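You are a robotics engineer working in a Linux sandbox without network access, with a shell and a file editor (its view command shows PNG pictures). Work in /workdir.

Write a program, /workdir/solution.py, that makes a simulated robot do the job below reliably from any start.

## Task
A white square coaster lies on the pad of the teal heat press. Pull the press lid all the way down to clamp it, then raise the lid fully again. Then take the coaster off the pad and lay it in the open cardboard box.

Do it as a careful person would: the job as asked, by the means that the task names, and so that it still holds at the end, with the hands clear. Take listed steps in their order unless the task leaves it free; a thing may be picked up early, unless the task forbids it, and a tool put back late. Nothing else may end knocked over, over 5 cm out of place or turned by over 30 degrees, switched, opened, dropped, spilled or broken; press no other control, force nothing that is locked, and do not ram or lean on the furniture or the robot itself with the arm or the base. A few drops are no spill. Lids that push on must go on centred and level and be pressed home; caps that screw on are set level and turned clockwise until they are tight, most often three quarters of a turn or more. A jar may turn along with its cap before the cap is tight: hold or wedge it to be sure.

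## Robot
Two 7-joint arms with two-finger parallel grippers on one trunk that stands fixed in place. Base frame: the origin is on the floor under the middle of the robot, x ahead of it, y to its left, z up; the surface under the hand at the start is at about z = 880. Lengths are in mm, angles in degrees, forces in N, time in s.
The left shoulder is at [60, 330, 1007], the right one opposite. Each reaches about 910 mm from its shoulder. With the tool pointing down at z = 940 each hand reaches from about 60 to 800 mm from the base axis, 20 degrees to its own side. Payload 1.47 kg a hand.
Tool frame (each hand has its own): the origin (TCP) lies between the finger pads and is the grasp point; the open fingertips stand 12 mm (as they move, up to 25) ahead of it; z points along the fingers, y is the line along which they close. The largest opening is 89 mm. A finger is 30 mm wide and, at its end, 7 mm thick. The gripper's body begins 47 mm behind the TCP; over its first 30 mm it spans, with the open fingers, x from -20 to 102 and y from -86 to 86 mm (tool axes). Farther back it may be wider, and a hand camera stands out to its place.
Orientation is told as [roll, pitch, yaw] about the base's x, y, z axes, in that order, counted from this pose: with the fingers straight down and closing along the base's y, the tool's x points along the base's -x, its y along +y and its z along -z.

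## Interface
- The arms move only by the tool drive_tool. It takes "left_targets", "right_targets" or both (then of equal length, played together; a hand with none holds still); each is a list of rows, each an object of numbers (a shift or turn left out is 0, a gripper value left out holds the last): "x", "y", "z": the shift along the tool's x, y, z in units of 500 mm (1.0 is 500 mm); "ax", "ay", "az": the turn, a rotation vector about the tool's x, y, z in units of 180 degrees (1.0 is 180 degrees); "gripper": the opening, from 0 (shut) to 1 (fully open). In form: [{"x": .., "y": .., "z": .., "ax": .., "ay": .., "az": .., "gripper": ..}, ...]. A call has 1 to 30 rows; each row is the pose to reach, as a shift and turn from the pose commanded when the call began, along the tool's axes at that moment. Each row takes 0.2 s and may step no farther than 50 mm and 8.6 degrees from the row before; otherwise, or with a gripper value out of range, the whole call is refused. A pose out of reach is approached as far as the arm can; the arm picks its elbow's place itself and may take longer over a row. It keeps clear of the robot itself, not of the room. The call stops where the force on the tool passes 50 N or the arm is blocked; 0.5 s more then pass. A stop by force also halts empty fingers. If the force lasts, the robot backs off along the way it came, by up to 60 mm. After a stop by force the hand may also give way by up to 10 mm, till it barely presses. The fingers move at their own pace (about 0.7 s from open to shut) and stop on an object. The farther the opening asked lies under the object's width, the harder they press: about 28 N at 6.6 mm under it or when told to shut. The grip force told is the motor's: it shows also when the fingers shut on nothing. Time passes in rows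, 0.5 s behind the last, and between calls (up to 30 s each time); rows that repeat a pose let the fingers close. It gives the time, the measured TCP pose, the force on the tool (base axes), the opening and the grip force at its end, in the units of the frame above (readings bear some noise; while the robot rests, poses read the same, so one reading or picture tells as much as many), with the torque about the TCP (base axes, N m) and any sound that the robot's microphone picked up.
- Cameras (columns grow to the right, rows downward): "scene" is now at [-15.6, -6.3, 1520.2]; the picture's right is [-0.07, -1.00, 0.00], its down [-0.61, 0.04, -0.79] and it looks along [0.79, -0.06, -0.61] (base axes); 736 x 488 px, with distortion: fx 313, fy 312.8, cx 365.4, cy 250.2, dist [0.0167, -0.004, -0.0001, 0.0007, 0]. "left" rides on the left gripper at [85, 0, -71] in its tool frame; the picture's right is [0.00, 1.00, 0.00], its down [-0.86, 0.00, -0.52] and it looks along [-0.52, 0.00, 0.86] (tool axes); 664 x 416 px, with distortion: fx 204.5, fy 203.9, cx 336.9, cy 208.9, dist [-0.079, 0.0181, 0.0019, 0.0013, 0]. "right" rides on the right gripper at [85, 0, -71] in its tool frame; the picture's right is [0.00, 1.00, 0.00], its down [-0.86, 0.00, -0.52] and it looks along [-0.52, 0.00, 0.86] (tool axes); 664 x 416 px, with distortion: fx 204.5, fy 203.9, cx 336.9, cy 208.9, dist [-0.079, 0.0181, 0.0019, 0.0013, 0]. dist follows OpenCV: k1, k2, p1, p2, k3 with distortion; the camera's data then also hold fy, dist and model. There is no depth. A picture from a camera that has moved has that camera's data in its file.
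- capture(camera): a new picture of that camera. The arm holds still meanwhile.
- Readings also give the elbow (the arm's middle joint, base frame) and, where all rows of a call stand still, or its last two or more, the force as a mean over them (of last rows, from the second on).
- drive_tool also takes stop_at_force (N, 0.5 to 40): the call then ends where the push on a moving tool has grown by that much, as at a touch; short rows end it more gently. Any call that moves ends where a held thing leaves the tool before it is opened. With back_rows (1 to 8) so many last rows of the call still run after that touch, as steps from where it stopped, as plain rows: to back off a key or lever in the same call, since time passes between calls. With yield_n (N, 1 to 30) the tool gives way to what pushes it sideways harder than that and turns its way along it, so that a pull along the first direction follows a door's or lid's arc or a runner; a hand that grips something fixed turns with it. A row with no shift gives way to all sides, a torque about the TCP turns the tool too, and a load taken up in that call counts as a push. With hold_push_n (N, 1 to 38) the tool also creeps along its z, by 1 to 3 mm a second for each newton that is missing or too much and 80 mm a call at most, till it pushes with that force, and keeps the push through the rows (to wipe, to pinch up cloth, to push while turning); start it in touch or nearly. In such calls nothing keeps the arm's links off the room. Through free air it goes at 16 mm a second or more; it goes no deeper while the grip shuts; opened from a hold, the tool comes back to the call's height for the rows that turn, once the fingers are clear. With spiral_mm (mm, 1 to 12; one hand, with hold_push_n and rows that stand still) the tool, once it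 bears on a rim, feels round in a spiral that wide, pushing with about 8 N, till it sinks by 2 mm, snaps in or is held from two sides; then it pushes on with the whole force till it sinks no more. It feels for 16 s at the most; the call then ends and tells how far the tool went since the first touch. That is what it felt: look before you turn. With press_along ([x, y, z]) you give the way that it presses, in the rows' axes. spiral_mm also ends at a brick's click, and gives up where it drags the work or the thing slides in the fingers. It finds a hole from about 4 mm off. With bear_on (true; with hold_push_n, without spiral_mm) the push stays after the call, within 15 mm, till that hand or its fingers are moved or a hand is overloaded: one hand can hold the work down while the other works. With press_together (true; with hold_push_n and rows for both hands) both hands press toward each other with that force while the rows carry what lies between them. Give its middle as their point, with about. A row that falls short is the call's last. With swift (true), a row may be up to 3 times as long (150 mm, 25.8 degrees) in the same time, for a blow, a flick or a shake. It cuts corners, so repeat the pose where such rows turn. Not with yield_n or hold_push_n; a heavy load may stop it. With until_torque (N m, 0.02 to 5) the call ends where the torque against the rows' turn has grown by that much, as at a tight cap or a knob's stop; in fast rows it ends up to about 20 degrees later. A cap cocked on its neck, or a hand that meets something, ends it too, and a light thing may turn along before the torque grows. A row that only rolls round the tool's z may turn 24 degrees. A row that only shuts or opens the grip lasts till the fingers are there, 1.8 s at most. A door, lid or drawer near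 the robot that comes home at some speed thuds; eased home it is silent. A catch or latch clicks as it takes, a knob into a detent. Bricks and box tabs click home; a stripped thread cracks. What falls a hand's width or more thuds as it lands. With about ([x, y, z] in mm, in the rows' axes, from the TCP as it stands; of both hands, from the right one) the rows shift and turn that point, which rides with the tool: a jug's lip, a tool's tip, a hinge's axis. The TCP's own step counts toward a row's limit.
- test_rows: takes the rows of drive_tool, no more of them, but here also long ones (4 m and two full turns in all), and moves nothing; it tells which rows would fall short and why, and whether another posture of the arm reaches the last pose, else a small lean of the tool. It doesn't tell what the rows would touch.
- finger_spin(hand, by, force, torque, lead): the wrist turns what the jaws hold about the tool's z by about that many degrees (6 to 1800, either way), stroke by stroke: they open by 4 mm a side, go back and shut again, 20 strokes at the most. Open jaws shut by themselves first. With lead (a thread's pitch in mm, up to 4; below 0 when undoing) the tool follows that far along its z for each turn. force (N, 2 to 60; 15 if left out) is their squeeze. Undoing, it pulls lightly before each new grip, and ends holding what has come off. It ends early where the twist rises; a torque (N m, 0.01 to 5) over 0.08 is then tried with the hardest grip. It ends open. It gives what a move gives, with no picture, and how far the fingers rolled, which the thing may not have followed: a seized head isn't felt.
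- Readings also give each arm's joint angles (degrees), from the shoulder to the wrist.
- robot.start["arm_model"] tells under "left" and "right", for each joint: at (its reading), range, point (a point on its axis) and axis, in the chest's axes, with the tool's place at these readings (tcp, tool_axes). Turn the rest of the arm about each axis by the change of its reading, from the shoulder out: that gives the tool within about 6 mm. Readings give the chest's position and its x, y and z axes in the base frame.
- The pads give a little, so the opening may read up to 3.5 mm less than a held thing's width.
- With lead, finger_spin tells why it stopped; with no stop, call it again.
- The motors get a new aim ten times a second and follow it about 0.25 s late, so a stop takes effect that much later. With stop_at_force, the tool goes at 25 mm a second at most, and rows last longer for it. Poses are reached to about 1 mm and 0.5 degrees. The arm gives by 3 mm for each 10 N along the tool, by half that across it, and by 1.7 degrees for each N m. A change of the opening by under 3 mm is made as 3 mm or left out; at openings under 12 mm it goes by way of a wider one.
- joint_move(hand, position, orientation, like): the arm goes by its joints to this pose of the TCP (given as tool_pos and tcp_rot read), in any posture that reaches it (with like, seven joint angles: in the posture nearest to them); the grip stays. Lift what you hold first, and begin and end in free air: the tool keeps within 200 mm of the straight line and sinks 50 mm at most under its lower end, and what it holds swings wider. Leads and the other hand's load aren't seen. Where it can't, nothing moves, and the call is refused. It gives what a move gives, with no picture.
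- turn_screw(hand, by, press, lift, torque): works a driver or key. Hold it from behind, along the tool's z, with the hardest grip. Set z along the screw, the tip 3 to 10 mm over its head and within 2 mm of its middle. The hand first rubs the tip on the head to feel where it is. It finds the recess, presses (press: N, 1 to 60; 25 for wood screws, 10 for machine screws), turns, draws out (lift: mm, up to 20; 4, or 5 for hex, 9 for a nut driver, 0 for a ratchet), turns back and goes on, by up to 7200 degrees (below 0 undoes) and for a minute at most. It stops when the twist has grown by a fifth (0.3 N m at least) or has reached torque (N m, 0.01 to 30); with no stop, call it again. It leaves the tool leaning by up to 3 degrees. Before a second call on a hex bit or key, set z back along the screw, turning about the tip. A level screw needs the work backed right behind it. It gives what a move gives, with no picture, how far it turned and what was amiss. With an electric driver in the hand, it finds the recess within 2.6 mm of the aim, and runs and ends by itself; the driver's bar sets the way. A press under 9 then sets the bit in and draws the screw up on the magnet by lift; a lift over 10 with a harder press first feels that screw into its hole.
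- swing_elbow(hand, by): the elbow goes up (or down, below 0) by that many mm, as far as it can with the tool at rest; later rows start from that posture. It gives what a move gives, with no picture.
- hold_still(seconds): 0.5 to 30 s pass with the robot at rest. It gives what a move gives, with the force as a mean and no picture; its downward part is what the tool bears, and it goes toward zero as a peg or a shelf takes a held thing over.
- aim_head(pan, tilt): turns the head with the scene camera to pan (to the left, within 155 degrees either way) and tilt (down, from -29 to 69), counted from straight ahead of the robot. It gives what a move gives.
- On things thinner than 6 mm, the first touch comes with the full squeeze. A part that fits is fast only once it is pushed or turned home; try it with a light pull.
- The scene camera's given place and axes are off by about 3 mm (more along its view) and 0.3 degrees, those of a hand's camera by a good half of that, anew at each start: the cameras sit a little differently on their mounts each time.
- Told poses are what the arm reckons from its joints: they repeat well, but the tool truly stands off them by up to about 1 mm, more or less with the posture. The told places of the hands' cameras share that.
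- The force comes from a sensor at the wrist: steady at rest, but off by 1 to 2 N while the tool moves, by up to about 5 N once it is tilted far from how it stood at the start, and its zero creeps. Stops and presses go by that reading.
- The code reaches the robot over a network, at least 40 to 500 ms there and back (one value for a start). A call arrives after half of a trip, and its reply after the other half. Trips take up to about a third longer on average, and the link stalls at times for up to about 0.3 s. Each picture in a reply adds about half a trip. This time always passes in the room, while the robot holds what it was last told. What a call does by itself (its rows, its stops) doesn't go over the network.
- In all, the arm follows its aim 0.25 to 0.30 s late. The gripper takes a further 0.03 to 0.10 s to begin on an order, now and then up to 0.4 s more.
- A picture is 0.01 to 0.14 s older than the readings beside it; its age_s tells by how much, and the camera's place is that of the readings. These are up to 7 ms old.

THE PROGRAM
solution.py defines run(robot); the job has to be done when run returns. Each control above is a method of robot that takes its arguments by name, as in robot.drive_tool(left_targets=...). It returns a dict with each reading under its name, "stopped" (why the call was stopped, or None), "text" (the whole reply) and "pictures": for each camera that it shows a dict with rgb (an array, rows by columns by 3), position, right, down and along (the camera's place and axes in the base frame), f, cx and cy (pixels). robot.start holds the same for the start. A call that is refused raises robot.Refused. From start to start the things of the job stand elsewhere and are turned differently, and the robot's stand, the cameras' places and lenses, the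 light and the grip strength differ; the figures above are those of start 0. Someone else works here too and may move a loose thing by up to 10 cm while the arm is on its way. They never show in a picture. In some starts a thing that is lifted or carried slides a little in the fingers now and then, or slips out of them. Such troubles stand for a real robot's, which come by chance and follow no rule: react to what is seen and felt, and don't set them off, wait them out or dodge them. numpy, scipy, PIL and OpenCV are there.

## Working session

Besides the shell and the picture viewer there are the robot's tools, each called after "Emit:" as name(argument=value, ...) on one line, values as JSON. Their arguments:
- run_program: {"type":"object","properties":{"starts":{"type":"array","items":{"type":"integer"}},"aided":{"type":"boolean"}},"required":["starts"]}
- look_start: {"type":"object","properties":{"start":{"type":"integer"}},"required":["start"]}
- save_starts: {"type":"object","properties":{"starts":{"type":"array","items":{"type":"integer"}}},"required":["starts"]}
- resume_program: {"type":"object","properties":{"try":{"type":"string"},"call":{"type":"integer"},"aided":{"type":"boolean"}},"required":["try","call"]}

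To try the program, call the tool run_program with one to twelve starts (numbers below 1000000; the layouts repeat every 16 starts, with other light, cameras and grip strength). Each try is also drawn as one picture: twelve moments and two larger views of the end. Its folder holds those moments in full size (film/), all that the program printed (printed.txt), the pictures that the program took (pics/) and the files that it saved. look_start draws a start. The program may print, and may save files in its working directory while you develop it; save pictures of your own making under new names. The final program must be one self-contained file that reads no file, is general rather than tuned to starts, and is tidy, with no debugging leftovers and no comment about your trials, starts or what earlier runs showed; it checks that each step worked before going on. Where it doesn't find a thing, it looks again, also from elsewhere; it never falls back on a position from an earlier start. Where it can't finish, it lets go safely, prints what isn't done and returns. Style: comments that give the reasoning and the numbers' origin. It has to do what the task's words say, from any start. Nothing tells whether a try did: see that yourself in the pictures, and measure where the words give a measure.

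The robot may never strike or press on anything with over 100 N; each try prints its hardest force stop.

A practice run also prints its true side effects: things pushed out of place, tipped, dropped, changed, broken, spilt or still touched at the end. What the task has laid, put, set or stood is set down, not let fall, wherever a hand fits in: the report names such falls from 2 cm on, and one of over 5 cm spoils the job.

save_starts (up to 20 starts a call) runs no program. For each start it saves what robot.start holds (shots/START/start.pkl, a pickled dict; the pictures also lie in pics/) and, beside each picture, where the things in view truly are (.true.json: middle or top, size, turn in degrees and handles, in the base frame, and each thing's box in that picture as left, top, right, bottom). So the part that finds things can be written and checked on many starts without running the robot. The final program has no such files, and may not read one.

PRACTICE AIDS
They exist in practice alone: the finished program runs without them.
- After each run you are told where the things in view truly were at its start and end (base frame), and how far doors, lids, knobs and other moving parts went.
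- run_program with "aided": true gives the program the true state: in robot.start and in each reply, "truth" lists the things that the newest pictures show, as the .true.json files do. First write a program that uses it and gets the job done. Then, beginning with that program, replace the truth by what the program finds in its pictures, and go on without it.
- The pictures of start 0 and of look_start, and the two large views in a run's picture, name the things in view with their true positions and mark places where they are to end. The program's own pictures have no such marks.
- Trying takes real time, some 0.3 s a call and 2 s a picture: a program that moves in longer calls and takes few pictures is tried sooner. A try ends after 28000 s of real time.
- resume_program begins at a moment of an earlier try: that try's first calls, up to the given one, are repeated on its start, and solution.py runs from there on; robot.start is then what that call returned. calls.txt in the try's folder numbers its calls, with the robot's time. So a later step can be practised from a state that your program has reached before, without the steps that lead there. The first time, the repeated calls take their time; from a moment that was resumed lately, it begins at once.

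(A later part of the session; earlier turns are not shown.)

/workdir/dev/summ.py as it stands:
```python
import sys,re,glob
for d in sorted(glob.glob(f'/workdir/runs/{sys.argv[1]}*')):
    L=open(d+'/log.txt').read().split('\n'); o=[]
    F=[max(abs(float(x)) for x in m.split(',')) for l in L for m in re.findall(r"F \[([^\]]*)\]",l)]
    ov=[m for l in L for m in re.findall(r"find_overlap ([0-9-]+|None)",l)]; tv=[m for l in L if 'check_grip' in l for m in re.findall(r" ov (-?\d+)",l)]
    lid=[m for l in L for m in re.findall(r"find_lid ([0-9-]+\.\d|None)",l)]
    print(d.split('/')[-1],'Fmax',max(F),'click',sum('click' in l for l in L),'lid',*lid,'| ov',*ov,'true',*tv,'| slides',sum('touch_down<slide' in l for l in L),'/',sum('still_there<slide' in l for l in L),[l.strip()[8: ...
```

Emit:
run_program(starts=[50,62,63,64,65,67], aided=true)

```text
start 50: the program ran to its end; ended at 107 s after 84 calls; force stops 0; side effects: none; picture: runs/015_start50/film.png
truly, at the start (base frame, mm): heat press lid middle [615.0, 220.0, 1148.0], turned to 65.0 degrees (shut 0.0, open 65.0); coaster with transfer middle [540.0, 220.0, 957.0], turned 0.0 degrees; mailer top [544.0, -100.0, 884.0], turned 13.0 degrees; badge press lever middle [424.0, 605.0, 1183.0], turned to -0.0 degrees (shut 0.0, open 70.0); heat press  switch middle [338.0, 330.0, 913.0], turned to -0.0 degrees (shut 0.0, open 38.0); sticker pouch middle [300.0, -320.0, 882.0], turned -91.0 degrees; heat press middle [550.0, 220.0, 945.0], turned -90.0 degrees; sticker pouch middle [300.0, -450.0, 882.0], turned -86.0 degrees; impulse sealer bar middle [608.0, -390.0, 997.0], turned to -0.0 degrees (shut 0.0, open 18.0); impulse sealer timer knob middle [461.0, -500.0, 909.0],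 turned to 0.0 degrees (shut 0.0, open 270.0); badge press upper die middle [430.0, 650.0, 1008.0], slid to -0.0 (shut 0.0, open 46.0); impulse sealer middle [570.0, -400.0, 922.0], turned -90.0 degrees; heat press plug middle [821.0, 220.0, 1150.0], turned -90.0 degrees
truly, at the end (base frame, mm): heat press lid middle [615.0, 220.0, 1147.0], turned to 64.8 degrees (shut 0.0, open 65.0); coaster with transfer middle [577.0, -90.0, 886.0], turned 13.0 degrees; mailer top [546.0, -99.0, 884.0], turned 13.0 degrees; open mailer box middle [546.0, -99.0, 905.0], turned 13.0 degrees; badge press lever middle [424.0, 605.0, 1183.0], turned to -0.0 degrees (shut 0.0, open 70.0); impulse sealer bar middle [608.0, -390.0, 997.0], turned to -0.0 degrees (shut 0.0, open 18.0); impulse sealer middle [570.0, -400.0, 922.0], turned -90.0 degrees; heat press middle [550.0, 220.0, 945.0], turned -90.0 degrees; sticker pouch middle [300.0, -320.0, 882.0], turned -91.0 degrees; impulse sealer cord middle [787.0, -400.0, 973.0]; badge press upper die middle [430.0, 650.0, 1008.0], slid to -0.0 (shut 0.0, open 46.0); heat press cord middle [808.0, 220.0, 1001.0]; impulse sealer plug middle [821.0, -400.0, 1150.0], turned -90.0 degrees; impulse sealer timer knob middle [461.0, -500.0, 909.0], turned to 0.0 degrees (shut 0.0, open 270.0); heat press  switch middle [338.0, 330.0, 913.0], turned to -0.0 degrees (shut 0.0, open 38.0); heat press plug middle [821.0, 220.0, 1150.0], turned -90.0 degrees
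truly, parts that move: heat press lid turns from 0 (shut) to 65 (open) degrees: 65 at the start, 0.1 to 65 on the way, 64.8 at the end; badge press lever turns from 0 (shut) to 70 (open) degrees: -0 at the start, -0 to -0 on the way, -0 at the end; heat press  switch turns from 0 (shut) to 38 (open) degrees: -0 at the start, -0 to -0 on the way, -0 at the end; impulse sealer bar turns from 0 (shut) to 18 (open) degrees: -0 at the start, -0 to -0 on the way, -0 at the end; impulse sealer timer knob turns from 0 (shut) to 270 (open) degrees: 0 at the start, 0 to 0 on the way, 0 at the end; badge press upper die slides from 0 (shut) to 46 (open) mm: -0 at the start, -0 to -0 on the way, -0 at the end
Done: the lid was clamped and raised again, and the coaster lies in the box.

start 62: the program ran to its end; ended at 126 s after 91 calls; force stops 0; side effects: none; picture: runs/015_start62/film.png
truly, at the start (base frame, mm): heat press lid middle [615.0, 170.0, 1148.0], turned to 65.0 degrees (shut 0.0, open 65.0); coaster with transfer middle [540.0, 170.0, 957.0], turned 0.0 degrees; mailer top [331.0, -177.0, 884.0], turned -27.0 degrees; badge press lever middle [424.0, 555.0, 1183.0], turned to -0.0 degrees (shut 0.0, open 70.0); heat press  switch middle [338.0, 280.0, 913.0], turned to -0.0 degrees (shut 0.0, open 38.0); sticker pouch middle [300.0, -370.0, 882.0], turned -91.0 degrees; badge press upper die middle [430.0, 600.0, 1008.0], slid to -0.0 (shut 0.0, open 46.0); open mailer box middle [331.0, -177.0, 905.0], turned -27.0 degrees; impulse sealer bar middle [608.0, -440.0, 997.0], turned to -0.0 degrees (shut 0.0, open 18.0); sticker pouch middle [300.0, -500.0, 882.0], turned -86.0 degrees; impulse sealer timer knob middle [461.0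, -550.0, 909.0], turned to 0.0 degrees (shut 0.0, open 270.0); heat press middle [550.0, 170.0, 945.0], turned -90.0 degrees; impulse sealer middle [570.0, -450.0, 922.0], turned -90.0 degrees
truly, at the end (base frame, mm): heat press lid middle [615.0, 170.0, 1147.0], turned to 64.8 degrees (shut 0.0, open 65.0); coaster with transfer middle [364.0, -192.0, 886.0], turned -27.0 degrees; mailer top [334.0, -178.0, 884.0], turned -27.0 degrees; open mailer box middle [334.0, -178.0, 905.0], turned -27.0 degrees; sticker pouch middle [300.0, -370.0, 882.0], turned -91.0 degrees; badge press lever middle [424.0, 555.0, 1183.0], turned to -0.0 degrees (shut 0.0, open 70.0); sticker pouch middle [300.0, -500.0, 882.0], turned -86.0 degrees; impulse sealer bar middle [608.0, -440.0, 997.0], turned to -0.0 degrees (shut 0.0, open 18.0); impulse sealer middle [570.0, -450.0, 922.0], turned -90.0 degrees; badge press upper die middle [430.0, 600.0, 1008.0], slid to -0.0 (shut 0.0, open 46.0); impulse sealer timer knob middle [461.0, -550.0, 909.0], turned to 0.0 degrees (shut 0.0, open 270.0); heat press middle [550.0, 170.0, 945.0], turned -90.0 degrees; heat press  switch middle [338.0, 280.0, 913.0], turned to -0.0 degrees (shut 0.0, open 38.0)
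truly, parts that move: heat press lid turns from 0 (shut) to 65 (open) degrees: 65 at the start, 0.1 to 65 on the way, 64.8 at the end; badge press lever turns from 0 (shut) to 70 (open) degrees: -0 at the start, -0 to -0 on the way, -0 at the end; heat press  switch turns from 0 (shut) to 38 (open) degrees: -0 at the start, -0 to -0 on the way, -0 at the end; badge press upper die slides from 0 (shut) to 46 (open) mm: -0 at the start, -0 to -0 on the way, -0 at the end; impulse sealer bar turns from 0 (shut) to 18 (open) degrees: -0 at the start, -0 to -0 on the way, -0 at the end; impulse sealer timer knob turns from 0 (shut) to 270 (open) degrees: 0 at the start, 0 to 0 on the way, 0 at the end
Done: the lid was clamped and raised again, and the coaster lies in the box.

start 63: the program ran to its end; ended at 108 s after 83 calls; force stops 0; side effects: none; picture: runs/015_start63/film.png
truly, at the start (base frame, mm): heat press lid middle [615.0, 220.0, 1148.0], turned to 65.0 degrees (shut 0.0, open 65.0); coaster with transfer middle [540.0, 220.0, 957.0], turned 0.0 degrees; mailer top [405.0, -72.0, 884.0], turned -168.0 degrees; badge press lever middle [424.0, 605.0, 1183.0], turned to -0.0 degrees (shut 0.0, open 70.0); heat press  switch middle [338.0, 330.0, 913.0], turned to -0.0 degrees (shut 0.0, open 38.0); sticker pouch middle [300.0, -320.0, 882.0], turned -91.0 degrees; sticker pouch middle [300.0, -450.0, 882.0], turned -86.0 degrees; impulse sealer bar middle [608.0, -390.0, 997.0], turned to -0.0 degrees (shut 0.0, open 18.0); impulse sealer timer knob middle [461.0, -500.0, 909.0], turned to 0.0 degrees (shut 0.0, open 270.0); heat press middle [550.0, 220.0, 945.0], turned -90.0 degrees; badge press upper die middle [430.0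, 650.0, 1008.0], slid to -0.0 (shut 0.0, open 46.0); impulse sealer middle [570.0, -400.0, 922.0], turned -90.0 degrees; open mailer box middle [405.0, -72.0, 905.0], turned -168.0 degrees
truly, at the end (base frame, mm): heat press lid middle [615.0, 220.0, 1148.0], turned to 64.9 degrees (shut 0.0, open 65.0); coaster with transfer middle [441.0, -63.0, 886.0], turned 12.0 degrees; mailer top [409.0, -70.0, 884.0], turned -168.0 degrees; open mailer box middle [409.0, -70.0, 905.0], turned -168.0 degrees; badge press lever middle [424.0, 605.0, 1183.0], turned to -0.0 degrees (shut 0.0, open 70.0); sticker pouch middle [300.0, -320.0, 882.0], turned -91.0 degrees; heat press middle [550.0, 220.0, 945.0], turned -90.0 degrees; impulse sealer bar middle [608.0, -390.0, 997.0], turned to -0.0 degrees (shut 0.0, open 18.0); impulse sealer middle [570.0, -400.0, 922.0], turned -90.0 degrees; badge press upper die middle [430.0, 650.0, 1008.0], slid to -0.0 (shut 0.0, open 46.0); sticker pouch middle [300.0, -450.0, 882.0], turned -86.0 degrees; heat press  switch middle [338.0, 330.0, 913.0], turned to -0.0 degrees (shut 0.0, open 38.0)
truly, parts that move: heat press lid turns from 0 (shut) to 65 (open) degrees: 65 at the start, 0.1 to 65 on the way, 64.9 at the end; badge press lever turns from 0 (shut) to 70 (open) degrees: -0 at the start, -0 to -0 on the way, -0 at the end; heat press  switch turns from 0 (shut) to 38 (open) degrees: -0 at the start, -0 to -0 on the way, -0 at the end; impulse sealer bar turns from 0 (shut) to 18 (open) degrees: -0 at the start, -0 to -0 on the way, -0 at the end; impulse sealer timer knob turns from 0 (shut) to 270 (open) degrees: 0 at the start, 0 to 0 on the way, 0 at the end; badge press upper die slides from 0 (shut) to 46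 (open) mm: -0 at the start, -0 to -0 on the way, -0 at the end
Done: the lid was clamped and raised again, and the coaster lies in the box.

start 64: the program ran to its end; ended at 124 s after 91 calls; force stops 0; side effects: none; picture: runs/015_start64/film.png
truly, at the start (base frame, mm): heat press lid middle [615.0, 170.0, 1148.0], turned to 65.0 degrees (shut 0.0, open 65.0); coaster with transfer middle [540.0, 170.0, 957.0], turned 0.0 degrees; mailer top [415.0, -128.0, 884.0], turned -149.0 degrees; badge press lever middle [424.0, 555.0, 1183.0], turned to -0.0 degrees (shut 0.0, open 70.0); heat press  switch middle [338.0, 280.0, 913.0], turned to -0.0 degrees (shut 0.0, open 38.0); sticker pouch middle [300.0, -370.0, 882.0], turned -91.0 degrees; badge press upper die middle [430.0, 600.0, 1008.0], slid to -0.0 (shut 0.0, open 46.0); impulse sealer bar middle [608.0, -440.0, 997.0], turned to -0.0 degrees (shut 0.0, open 18.0); sticker pouch middle [300.0, -500.0, 882.0], turned -86.0 degrees; open mailer box middle [415.0, -128.0, 905.0], turned -149.0 degrees; impulse sealer timer knob middle [461.0, -550.0, 909.0], turned to 0.0 degrees (shut 0.0, open 270.0); heat press middle [550.0, 170.0, 945.0], turned -90.0 degrees; impulse sealer middle [570.0, -450.0, 922.0], turned -90.0 degrees
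truly, at the end (base frame, mm): heat press lid middle [615.0, 170.0, 1147.0], turned to 64.8 degrees (shut 0.0, open 65.0); coaster with transfer middle [446.0, -107.0, 886.0], turned 31.0 degrees; mailer top [419.0, -126.0, 884.0], turned -149.0 degrees; open mailer box middle [419.0, -126.0, 905.0], turned -149.0 degrees; badge press lever middle [424.0, 555.0, 1183.0], turned to -0.0 degrees (shut 0.0, open 70.0); sticker pouch middle [300.0, -370.0, 882.0], turned -91.0 degrees; heat press middle [550.0, 170.0, 945.0], turned -90.0 degrees; impulse sealer bar middle [608.0, -440.0, 997.0], turned to -0.0 degrees (shut 0.0, open 18.0); impulse sealer middle [570.0, -450.0, 922.0], turned -90.0 degrees; badge press upper die middle [430.0, 600.0, 1008.0], slid to -0.0 (shut 0.0, open 46.0); sticker pouch middle [300.0, -500.0, 882.0], turned -86.0 degrees; heat press  switch middle [338.0, 280.0, 913.0], turned to -0.0 degrees (shut 0.0, open 38.0); impulse sealer timer knob middle [461.0, -550.0, 909.0], turned to 0.0 degrees (shut 0.0, open 270.0)
truly, parts that move: heat press lid turns from 0 (shut) to 65 (open) degrees: 65 at the start, 0.1 to 65 on the way, 64.8 at the end; badge press lever turns from 0 (shut) to 70 (open) degrees: -0 at the start, -0 to -0 on the way, -0 at the end; heat press  switch turns from 0 (shut) to 38 (open) degrees: -0 at the start, -0 to -0 on the way, -0 at the end; badge press upper die slides from 0 (shut) to 46 (open) mm: -0 at the start, -0 to -0 on the way, -0 at the end; impulse sealer bar turns from 0 (shut) to 18 (open) degrees: -0 at the start, -0 to -0 on the way, -0 at the end; impulse sealer timer knob turns from 0 (shut) to 270 (open) degrees: 0 at the start, 0 to 0 on the way, 0 at the end
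Done: the lid was clamped and raised again, and the coaster lies in the box.

start 65: the program ran to its end; ended at 128 s after 90 calls; force stops 0; side effects: none; picture: runs/015_start65/film.png
truly, at the start (base frame, mm): heat press lid middle [615.0, 170.0, 1148.0], turned to 65.0 degrees (shut 0.0, open 65.0); coaster with transfer middle [540.0, 170.0, 957.0], turned 0.0 degrees; mailer top [321.0, -103.0, 884.0], turned -62.0 degrees; badge press lever middle [424.0, 555.0, 1183.0], turned to -0.0 degrees (shut 0.0, open 70.0); heat press  switch middle [338.0, 280.0, 913.0], turned to -0.0 degrees (shut 0.0, open 38.0); sticker pouch middle [300.0, -370.0, 882.0], turned -91.0 degrees; badge press upper die middle [430.0, 600.0, 1008.0], slid to -0.0 (shut 0.0, open 46.0); impulse sealer bar middle [608.0, -440.0, 997.0], turned to -0.0 degrees (shut 0.0, open 18.0); sticker pouch middle [300.0, -500.0, 882.0], turned -86.0 degrees; open mailer box middle [321.0, -103.0, 905.0], turned -62.0 degrees; impulse sealer timer knob middle [461.0, -550.0, 909.0], turned to 0.0 degrees (shut 0.0, open 270.0); heat press middle [550.0, 170.0, 945.0], turned -90.0 degrees; impulse sealer middle [570.0, -450.0, 922.0], turned -90.0 degrees
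truly, at the end (base frame, mm): heat press lid middle [615.0, 170.0, 1147.0], turned to 64.8 degrees (shut 0.0, open 65.0); coaster with transfer middle [344.0, -92.0, 886.0], turned 28.0 degrees; mailer top [323.0, -101.0, 884.0], turned -62.0 degrees; open mailer box middle [323.0, -101.0, 905.0], turned -62.0 degrees; badge press lever middle [424.0, 555.0, 1183.0], turned to -0.0 degrees (shut 0.0, open 70.0); sticker pouch middle [300.0, -370.0, 882.0], turned -91.0 degrees; heat press middle [550.0, 170.0, 945.0], turned -90.0 degrees; badge press upper die middle [430.0, 600.0, 1008.0], slid to -0.0 (shut 0.0, open 46.0); heat press  switch middle [338.0, 280.0, 913.0], turned to -0.0 degrees (shut 0.0, open 38.0); sticker pouch middle [300.0, -500.0, 882.0], turned -86.0 degrees; impulse sealer middle [570.0, -450.0, 922.0], turned -90.0 degrees
truly, parts that move: heat press lid turns from 0 (shut) to 65 (open) degrees: 65 at the start, 0.1 to 65 on the way, 64.8 at the end; badge press lever turns from 0 (shut) to 70 (open) degrees: -0 at the start, -0 to -0 on the way, -0 at the end; heat press  switch turns from 0 (shut) to 38 (open) degrees: -0 at the start, -0 to -0 on the way, -0 at the end; badge press upper die slides from 0 (shut) to 46 (open) mm: -0 at the start, -0 to -0 on the way, -0 at the end; impulse sealer bar turns from 0 (shut) to 18 (open) degrees: -0 at the start, -0 to -0 on the way, -0 at the end; impulse sealer timer knob turns from 0 (shut) to 270 (open) degrees: 0 at the start, 0 to 0 on the way, 0 at the end
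Done: the lid was clamped and raised again, and the coaster lies in the box.

start 67: the program ran to its end; ended at 111 s after 83 calls; force stops 0; side effects: none; picture: runs/015_start67/film.png
truly, at the start (base frame, mm): heat press lid middle [615.0, 120.0, 1148.0], turned to 65.0 degrees (shut 0.0, open 65.0); coaster with transfer middle [540.0, 120.0, 957.0], turned 0.0 degrees; mailer top [299.0, -204.0, 884.0], turned -137.0 degrees; badge press lever middle [424.0, 505.0, 1183.0], turned to -0.0 degrees (shut 0.0, open 70.0); badge press upper die middle [430.0, 550.0, 1008.0], slid to -0.0 (shut 0.0, open 46.0); heat press  switch middle [338.0, 230.0, 913.0], turned to -0.0 degrees (shut 0.0, open 38.0); open mailer box middle [299.0, -204.0, 905.0], turned -137.0 degrees; sticker pouch middle [300.0, -420.0, 882.0], turned -91.0 degrees; impulse sealer bar middle [608.0, -490.0, 997.0], turned to -0.0 degrees (shut 0.0, open 18.0); sticker pouch middle [300.0, -550.0, 882.0], turned -86.0 degrees; impulse sealer middle [570.0, -500.0, 922.0], turned -90.0 degrees; impulse sealer timer knob middle [461.0, -600.0, 909.0], turned to 0.0 degrees (shut 0.0, open 270.0); heat press middle [550.0, 120.0, 945.0], turned -90.0 degrees
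truly, at the end (base frame, mm): heat press lid middle [615.0, 120.0, 1148.0], turned to 64.8 degrees (shut 0.0, open 65.0); coaster with transfer middle [326.0, -180.0, 886.0], turned 42.0 degrees; mailer top [301.0, -202.0, 884.0], turned -138.0 degrees; open mailer box middle [301.0, -202.0, 905.0], turned -138.0 degrees; badge press lever middle [424.0, 505.0, 1183.0], turned to -0.0 degrees (shut 0.0, open 70.0); sticker pouch middle [300.0, -420.0, 882.0], turned -91.0 degrees; sticker pouch middle [300.0, -550.0, 882.0], turned -86.0 degrees; badge press upper die middle [430.0, 550.0, 1008.0], slid to -0.0 (shut 0.0, open 46.0); impulse sealer middle [570.0, -500.0, 922.0], turned -90.0 degrees; impulse sealer bar middle [608.0, -490.0, 997.0], turned to -0.0 degrees (shut 0.0, open 18.0); heat press middle [550.0, 120.0, 945.0], turned -90.0 degrees; heat press  switch middle [338.0, 230.0, 913.0], turned to -0.0 degrees (shut 0.0, open 38.0)
truly, parts that move: heat press lid turns from 0 (shut) to 65 (open) degrees: 65 at the start, 0.1 to 65 on the way, 64.8 at the end; badge press lever turns from 0 (shut) to 70 (open) degrees: -0 at the start, -0 to -0 on the way, -0 at the end; badge press upper die slides from 0 (shut) to 46 (open) mm: -0 at the start, -0 to -0 on the way, -0 at the end; heat press  switch turns from 0 (shut) to 38 (open) degrees: -0 at the start, -0 to -0 on the way, -0 at the end; impulse sealer bar turns from 0 (shut) to 18 (open) degrees: -0 at the start, -0 to -0 on the way, -0 at the end; impulse sealer timer knob turns from 0 (shut) to 270 (open) degrees: 0 at the start, 0 to 0 on the way, 0 at the end
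Done: the lid was clamped and raised again, and the coaster lies in the box.
```

```bash
cd /workdir; python3 dev/summ.py 015; grep -n -A3 -B1 'set_in\|find_box<box_has\|lies_in<move' runs/015_start65/log.txt | cut -c1-190 | tail -48
```

```text
015_start50 Fmax 20.4 click 1 lid 63.6 65.2 65.0 63.6 | ov 47 46 true 52 51 | slides 1 / 1  
015_start62 Fmax 21.4 click 1 lid 65.0 64.0 64.0 64.8 | ov 57 50 true 53 50 | slides 2 / 2  
015_start63 Fmax 21.8 click 1 lid 63.2 64.0 64.2 63.2 | ov 42 41 true 52 52 | slides 1 / 1  
015_start64 Fmax 28.0 click 1 lid 65.2 64.6 64.6 64.8 | ov 55 53 true 53 52 | slides 1 / 2  
015_start65 Fmax 19.2 click 1 lid 65.4 64.6 64.4 65.4 | ov 29 57 56 true 22 52 52 | slides 1 / 1  
015_start67 Fmax 20.2 click 1 lid 64.8 64.6 64.8 65.0 | ov 57 None true 53 52 | slides 1 / 1  
50-        = find_box ([323.8, -107.3, 884.0] y118.8 t0)
51: 43 lies_in<move_coaster       t= LOOK right co [540.0, 170.0, 957.0] y0.0 t0 box [321.0, -103.0] -62.0
52: 44 lies_in<move_coaster       t= LOOK scene co [540.0, 170.0, 957.0] y0.0 t0 box [321.0, -103.0] -62.0
53- 45 find_coaster<move_coaster  t= LOOK right co [540.0, 170.0, 957.0] y0.0 t0
54- 46 find_coaster<move_coaster  t= LOOK scene co [540.0, 170.0, 957.0] y0.0 t0
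55-        = fit_coaster [([545.5, 167.3, 957.0] y0.4 t0) 1.00]
--
97- 76 pick<move_coaster          t=104.5 r [451.8, -19.0, 1048.7] [12, 0, -90] F [-0.5, -0.4, -0.3] gap 3.9  
98: 77 hover<set_in               t=106.1 r [363.1, -86.5, 1042.2] [12, 0, -61] F [-0.1, -0.3, -0.8] gap 3.9  
99: 78 set_in<move_coaster        t= LOOK right co [367.0, -84.0, 1022.0] y28.0 t78 ov 52 box [321.0, -103.0] -62.0
100: 79 find_box<box_has_moved     t= LOOK scene co [367.0, -84.0, 1022.0] y28.0 t78 ov 52 box [321.0, -103.0] -62.0
101-        = fit_box [0.71 ([322.2, -106.9, 884.0] y118.7 t0)]
102-        = find_box ([322.2, -106.9, 884.0] y118.7 t0)
103-        = fit_box [0.61 ([318.6, -106.0, 884.0] y118.6 t0)]
104: 80 check_grip<set_in          t= LOOK scene co [367.0, -84.0, 1022.0] y28.0 t78 ov 52
105-        = fit_coaster [([367.2, -87.1, 1026.9] y29.0 t78) 0.48]
106-        = find_overlap 56.69
107: 81 hover<set_in               t=109.6 r [358.2, -84.3, 1012.5] [12, 0, -61] F [-0.1, -0.2, -0.8] gap 3.9  
108: 82 find_box<box_has_moved     t= LOOK scene co [362.0, -82.0, 992.0] y28.0 t78 ov 51 box [321.0, -103.0] -62.0
109-        = fit_box [0.55 ([322.5, -107.1, 884.0] y118.6 t0)]
110-        = find_box ([322.5, -107.1, 884.0] y118.6 t0)
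111- 83 touch_down<stand_on        t=116.8 r [358.2, -83.6, 951.4] [12, 0, -61] F [0.1, -0.7, 0.3] gap 3.9 STOP  the force on the tool changed by as much as  
112: 84 find_box<box_has_moved     t= LOOK scene co [362.0, -82.0, 931.0] y29.0 t78 ov 52 box [321.0, -103.0] -61.0
113-        = fit_box [0.54 ([322.4, -106.3, 884.0] y118.7 t0)]
114-        = find_box ([322.4, -106.3, 884.0] y118.7 t0)
115- 85 lay_flat<move_coaster      t=119.4 r [363.0, -82.2, 952.7] [12, 0, -62] F [-0.4, -0.4, -0.1] gap 15.9  
--
118- 88 lay_flat<move_coaster      t=127.2 r [311.4, -110.2, 1035.3] [12, 0, -62] F [-0.1, -0.3, 0.1] gap 56.1  
119: 89 lies_in<move_coaster       t= LOOK right co [344.0, -92.0, 886.0] y28.0 t0 box [323.0, -101.0] -62.0
120-        = fit_coaster [([343.9, -94.2, 886.0] y28.6 t0) 1.00]
121- 90 _run_code<_run_module_as_main t= LOOK scene co [344.0, -92.0, 886.0] y28.0 t0
122-        = find_lid 65.40
```

View /workdir/runs/015_start65/film.png

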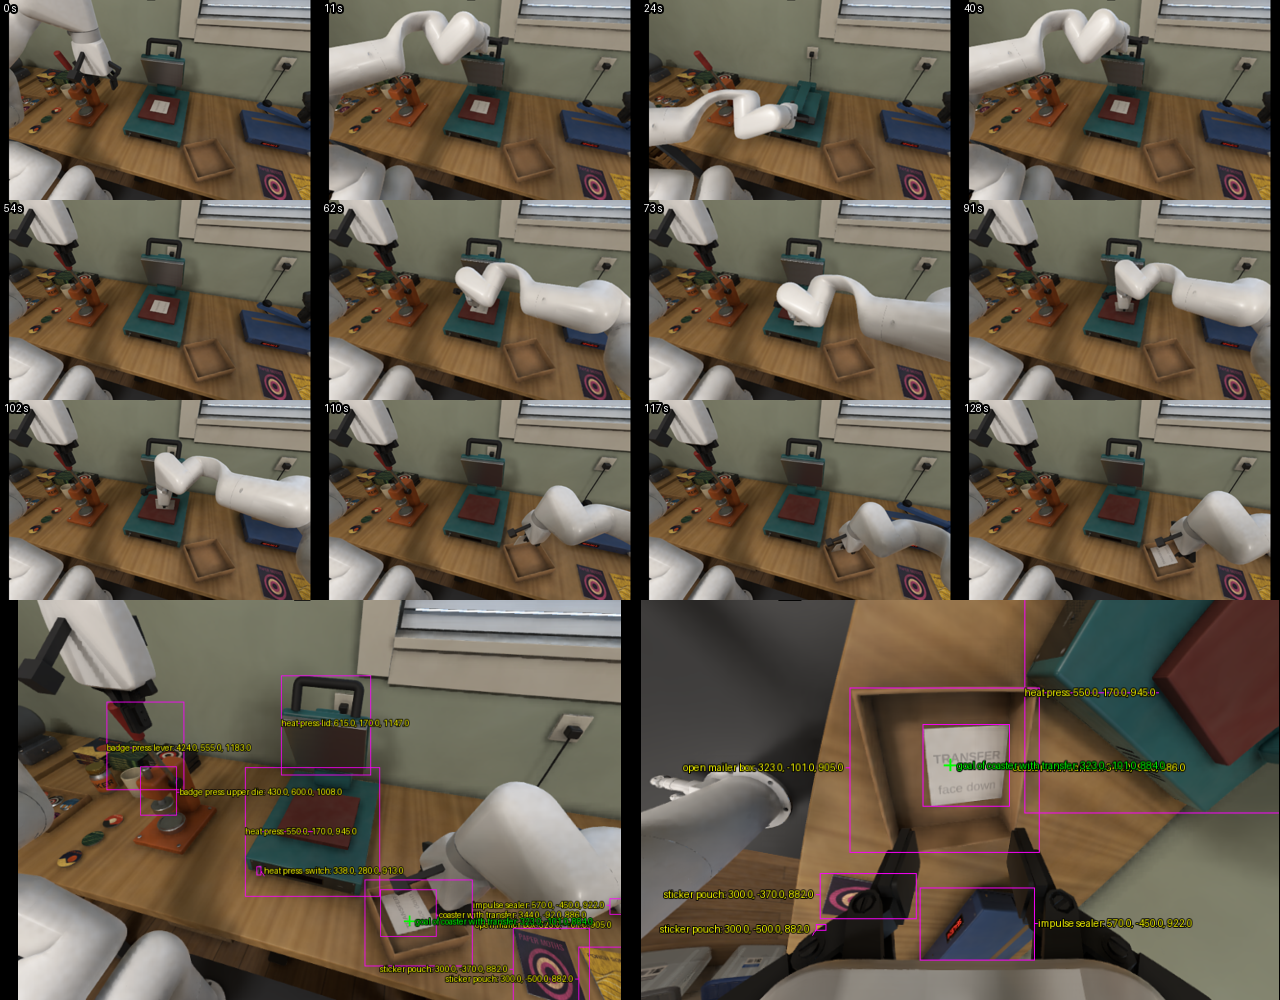

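```bash
cd /workdir; sed -n '74,97p' runs/015_start65/log.txt | cut -c1-170; sed -n '22,46p' runs/015_start64/log.txt | cut -c1-130; grep -n 'slide\|view_pad' runs/015_start6[24]/log.txt | cut -c1-150
```

```text
 58 still_there<scoop          t= LOOK right co [457.0, 129.0, 957.0] y10.0 t0
        = fit_coaster [([457.9, 126.6, 955.4] y10.4 t0) 0.82]
 59 touch_down<scoop           t=77.4 r [382.2, 115.1, 969.4] [55, 0, -80] F [-1.2, -0.6, 1.0] gap 20.1 STOP  the force on the tool changed by as much as  
 60 scoop<pick                 t=79.6 r [408.6, 118.4, 970.1] [55, 0, -80] F [-1.1, -0.5, 0.0] gap 20.1  
 61 grip<scoop                 t=80.8 r [409.3, 118.8, 974.0] [56, 0, -80] F [-1.1, -1.4, 4.3] gap 10.8  
 62 scoop<pick                 t=82.8 r [422.3, 121.6, 1016.1] [54, 0, -80] F [-1.7, 0.0, 2.6] gap 4.5  
 63 scoop<pick                 t=85.0 r [477.7, 131.1, 1057.3] [18, 0, -80] F [-0.4, -0.2, -0.3] gap 3.9  
 64 touch_down<stand_on        t=86.4 r [477.8, 130.9, 1056.4] [18, 0, -80] F [-0.5, -0.9, 0.6] gap 3.9 STOP  the force on the tool changed by as much as  
 65 grip<lift                  t=87.6 r [478.8, 131.2, 1056.3] [18, 0, -80] F [-0.6, -0.4, 0.1] gap 12.0  
 66 lift<pick                  t=89.8 r [489.8, 132.3, 1019.5] [18, 0, -80] F [-0.2, -0.1, -0.3] gap 12.0  
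 67 grip<lift                  t=91.0 r [489.7, 132.4, 1020.0] [18, 0, -80] F [-0.1, -0.2, 0.2] gap 3.9  
 68 lift<pick                  t=93.0 r [481.4, 131.5, 1048.7] [18, 0, -80] F [-0.8, -0.2, 1.3] gap 3.9  
 69 check_grip<lift            t= LOOK scene co [496.0, 134.0, 1001.0] y10.0 t72 ov 22
        = fit_coaster [([495.1, 129.9, 1007.5] y8.8 t72) 0.78]
        = find_overlap 29.05
 70 touch_down<stand_on        t=94.8 r [481.3, 130.3, 1048.8] [18, 0, -80] F [-0.4, -0.9, 1.4] gap 3.9 STOP  the force on the tool changed by as much as  
 71 grip<lift                  t=96.0 r [481.3, 130.4, 1048.6] [18, 0, -80] F [-0.4, -0.5, 0.0] gap 12.0  
 72 lift<pick                  t=98.8 r [490.0, 132.6, 1020.6] [18, 0, -80] F [-0.3, -0.3, 0.3] gap 12.0  
 73 grip<lift                  t=100.4 r [490.2, 132.6, 1020.7] [18, 0, -80] F [-0.1, -0.4, 0.4] gap 3.9  
 74 lift<pick                  t=102.0 r [480.7, 130.9, 1049.3] [18, 0, -80] F [-0.4, -0.2, -0.3] gap 3.9  
 75 check_grip<lift            t= LOOK scene co [487.0, 131.0, 1030.0] y10.0 t72 ov 52
        = fit_coaster [([486.0, 127.5, 1034.8] y9.3 t72) 0.78]
        = find_overlap 57.18
 76 pick<move_coaster          t=104.5 r [451.8, -19.0, 1048.7] [12, 0, -90] F [-0.5, -0.4, -0.3] gap 3.9  
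 17 pull<nudge                 t=22.3 l [393.3, 168.0, 1041.9] [-46, 0, 90] F [2.4, 8.2, 7.0] gap 21.7  
 18 pull<nudge                 t=23.3 l [393.2, 168.1, 1041.7] [-46, 0, 90] F [1.0, 10.7, 12.8] gap 21.7  
 19 pull<nudge                 t=24.3 l [393.3, 168.3, 1041.6] [-46, 0, 90] F [2.6, 12.2, 17.1] gap 21.7  
 20 pull<nudge                 t=25.2 l [393.3, 168.3, 1041.5] [-46, 0, 90] F [1.8, 10.5, 11.3] gap 21.7  
 21 pull<nudge                 t=26.2 l [393.3, 168.2, 1041.6] [-46, 0, 90] F [2.2, 9.5, 7.1] gap 21.7  
 22 pull<nudge                 t=27.2 l [393.4, 168.2, 1041.7] [-46, 0, 90] F [0.3, 8.0, 3.0] gap 21.7  
 23 pull<swing_to              t=28.8 l [406.8, 168.1, 1112.4] [-48, 0, 89] F [-22.2, 7.5, -9.7] gap 21.7  
 24 pull<swing_to              t=30.4 l [453.1, 168.1, 1194.9] [-55, 0, 90] F [-14.3, 1.4, -9.4] gap 21.7  
 25 pull<swing_to              t=32.1 l [510.2, 168.4, 1251.6] [-60, 0, 90] F [-12.1, -1.5, -9.3] gap 21.7  
 26 pull<swing_to              t=33.7 l [580.1, 168.9, 1292.4] [-64, 0, 89] F [-11.2, -2.5, -9.6] gap 21.7  
 27 pull<nudge                 t=34.7 l [582.8, 168.9, 1293.6] [-64, 0, 89] F [-11.3, -3.1, -9.3] gap 21.7  
 28 pull<nudge                 t=35.7 l [585.7, 169.1, 1294.9] [-64, 0, 89] F [-11.7, -2.7, -9.3] gap 21.7  
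 29 pull<nudge                 t=36.7 l [588.7, 169.2, 1296.0] [-64, 0, 89] F [-11.0, -2.8, -10.3] gap 21.7  
 30 pull<nudge                 t=37.7 l [591.8, 169.0, 1297.2] [-64, 0, 89] F [-11.6, -2.3, -9.4] gap 21.7  
 31 pull<nudge                 t=38.7 l [594.6, 169.3, 1298.5] [-64, 0, 89] F [-11.1, -2.5, -10.3] gap 21.7  
 32 pull<nudge                 t=39.7 l [597.7, 169.1, 1299.8] [-64, 0, 89] F [-10.8, -2.7, -10.1] gap 21.7  
 33 pull<nudge                 t=40.7 l [598.6, 169.0, 1300.1] [-64, 0, 89] F [-17.8, -0.6, -12.7] gap 21.7  
 34 pull<nudge                 t=41.7 l [598.7, 169.0, 1300.1] [-64, 0, 90] F [-28.0, 1.2, -14.8] gap 21.7  
 35 pull<nudge                 t=42.8 l [598.7, 169.0, 1300.1] [-64, 0, 90] F [-19.7, -0.3, -13.3] gap 21.7  
 36 pull<nudge                 t=43.8 l [598.7, 169.0, 1300.0] [-64, 0, 90] F [-10.0, -3.2, -9.6] gap 21.7  
 37 pull<nudge                 t=44.8 l [598.6, 169.1, 1300.0] [-64, 0, 90] F [-0.2, -6.0, -6.6] gap 21.7  
 38 grip<let_go                t=46.6 l [598.7, 169.3, 1300.3] [-64, 0, 89] F [-1.7, 2.8, -0.9] gap 46.5  
 39 let_go<work_lid            t=47.9 l [526.9, 177.2, 1339.2] [-65, 1, 91] F [-1.3, 2.5, -0.8] gap 46.5  
 40 inspect<work_lid           t=48.9 l [529.0, 169.2, 1332.8] [-65, 0, 90] F [-1.6, 2.6, -0.8] gap 46.5  
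 41 inspect<work_lid           t= LOOK left co [540.0, 170.0, 957.0] y0.0 t0 lid 65.0
runs/015_start62/log.txt:57: 48 view_pad<bring_to          t=61.2 r [490.0, 170.3, 1052.9] [35, 0, -90] F [-0.1, -0.4, -0.3] gap 0.0  
runs/015_start62/log.txt:58: 49 view_pad<bring_to          t= LOOK right co [540.0, 170.0, 957.0] y0.0 t0
runs/015_start62/log.txt:62: 50 slide<bring_to             t=63.9 r [534.3, 171.8, 990.0] [35, 0, -90] F [0.1, -0.3, -0.2] gap 0.0  
runs/015_start62/log.txt:63: 51 still_there<slide          t= LOOK right co [540.0, 170.0, 957.0] y0.0 t0
runs/015_start62/log.txt:65: 52 touch_down<slide           t=66.3 r [534.1, 172.2, 982.4] [35, 0, -90] F [0.1, -0.5, 0.7] gap 0.0 STOP  the force on t
runs/015_start62/log.txt:66: 53 slide<bring_to             t=69.3 r [452.1, 131.1, 982.2] [35, 0, -80] F [0.6, 0.4, 3.4] gap 0.0  
runs/015_start62/log.txt:67: 54 slide<bring_to             t=70.5 r [451.8, 130.7, 998.2] [35, 0, -80] F [0.1, -0.4, -0.4] gap 0.0  
runs/015_start62/log.txt:68: 55 view_pad<bring_to          t=71.7 r [413.0, 131.8, 1049.9] [35, 0, -90] F [0.2, -0.4, -0.6] gap 0.0  
runs/015_start62/log.txt:69: 56 view_pad<bring_to          t= LOOK right co [460.0, 130.0, 957.0] y14.0 t0
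runs/015_start62/log.txt:73: 57 slide<bring_to             t=73.6 r [455.0, 131.8, 990.6] [35, 0, -87] F [-0.1, -0.1, -0.5] gap 0.0  
runs/015_start62/log.txt:74: 58 still_there<slide          t= LOOK right co [460.0, 130.0, 957.0] y14.0 t0
runs/015_start62/log.txt:76: 59 touch_down<slide           t=76.1 r [454.8, 132.1, 982.3] [35, 0, -86] F [-0.1, -0.6, 0.7] gap 0.0 STOP  the force on 
runs/015_start62/log.txt:77: 60 slide<bring_to             t=77.2 r [452.4, 131.6, 982.4] [35, 0, -90] F [0.8, 0.7, 3.1] gap 0.0  
runs/015_start62/log.txt:78: 61 slide<bring_to             t=78.2 r [451.8, 130.5, 999.7] [35, 0, -90] F [0.3, -0.2, -0.1] gap 0.0  
runs/015_start62/log.txt:79: 62 view_pad<bring_to          t=79.4 r [412.9, 130.5, 1050.0] [35, 0, -90] F [0.3, -0.2, -0.7] gap 0.0  
runs/015_start62/log.txt:80: 63 view_pad<bring_to          t= LOOK right co [458.0, 129.0, 957.0] y12.0 t0
runs/015_start64/log.txt:59: 50 view_pad<bring_to          t=62.8 r [489.9, 167.8, 1053.2] [35, 0, -90] F [-0.2, -0.4, -0.4] gap 0.0  
runs/015_start64/log.txt:60: 51 view_pad<bring_to          t= LOOK right co [540.0, 170.0, 957.0] y0.0 t0
runs/015_start64/log.txt:64: 52 slide<bring_to             t=65.4 r [539.1, 170.4, 989.4] [35, 0, -90] F [-0.4, -0.5, -0.4] gap 0.0  
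runs/015_start64/log.txt:65: 53 still_there<slide          t= LOOK right co [587.0, 154.0, 957.0] y0.0 t0
runs/015_start64/log.txt:67: 54 slide<bring_to             t=66.9 r [539.0, 169.7, 1009.4] [35, 0, -90] F [0.3, -0.5, -0.3] gap 0.0  
runs/015_start64/log.txt:68: 55 view_pad<bring_to          t=68.0 r [499.6, 170.0, 1048.9] [35, 0, -90] F [0.1, -0.5, -0.4] gap 0.0  
runs/015_start64/log.txt:69: 56 view_pad<bring_to          t= LOOK right co [587.0, 154.0, 957.0] y0.0 t0
runs/015_start64/log.txt:73: 57 slide<bring_to             t=70.2 r [586.2, 151.9, 991.8] [35, 0, -90] F [-0.2, -0.4, -0.2] gap 0.0  
runs/015_start64/log.txt:74: 58 still_there<slide          t= LOOK right co [587.0, 154.0, 957.0] y0.0 t0
runs/015_start64/log.txt:76: 59 touch_down<slide           t=73.0 r [586.0, 152.4, 981.2] [35, 0, -90] F [-0.1, -0.9, 0.3] gap 0.0 STOP  the force on 
runs/015_start64/log.txt:77: 60 slide<bring_to             t=76.6 r [456.5, 127.9, 981.3] [35, 0, -80] F [1.7, 0.1, 3.9] gap 0.0  
runs/015_start64/log.txt:78: 61 slide<bring_to             t=77.8 r [455.8, 128.3, 997.4] [35, 0, -80] F [-0.1, -0.6, -0.2] gap 0.0  
runs/015_start64/log.txt:79: 62 view_pad<bring_to          t=79.0 r [416.0, 130.2, 1049.6] [36, 0, -90] F [0.7, -1.0, -0.2] gap 0.0  
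runs/015_start64/log.txt:80: 63 view_pad<bring_to          t= LOOK right co [457.0, 129.0, 957.0] y9.0 t0
```

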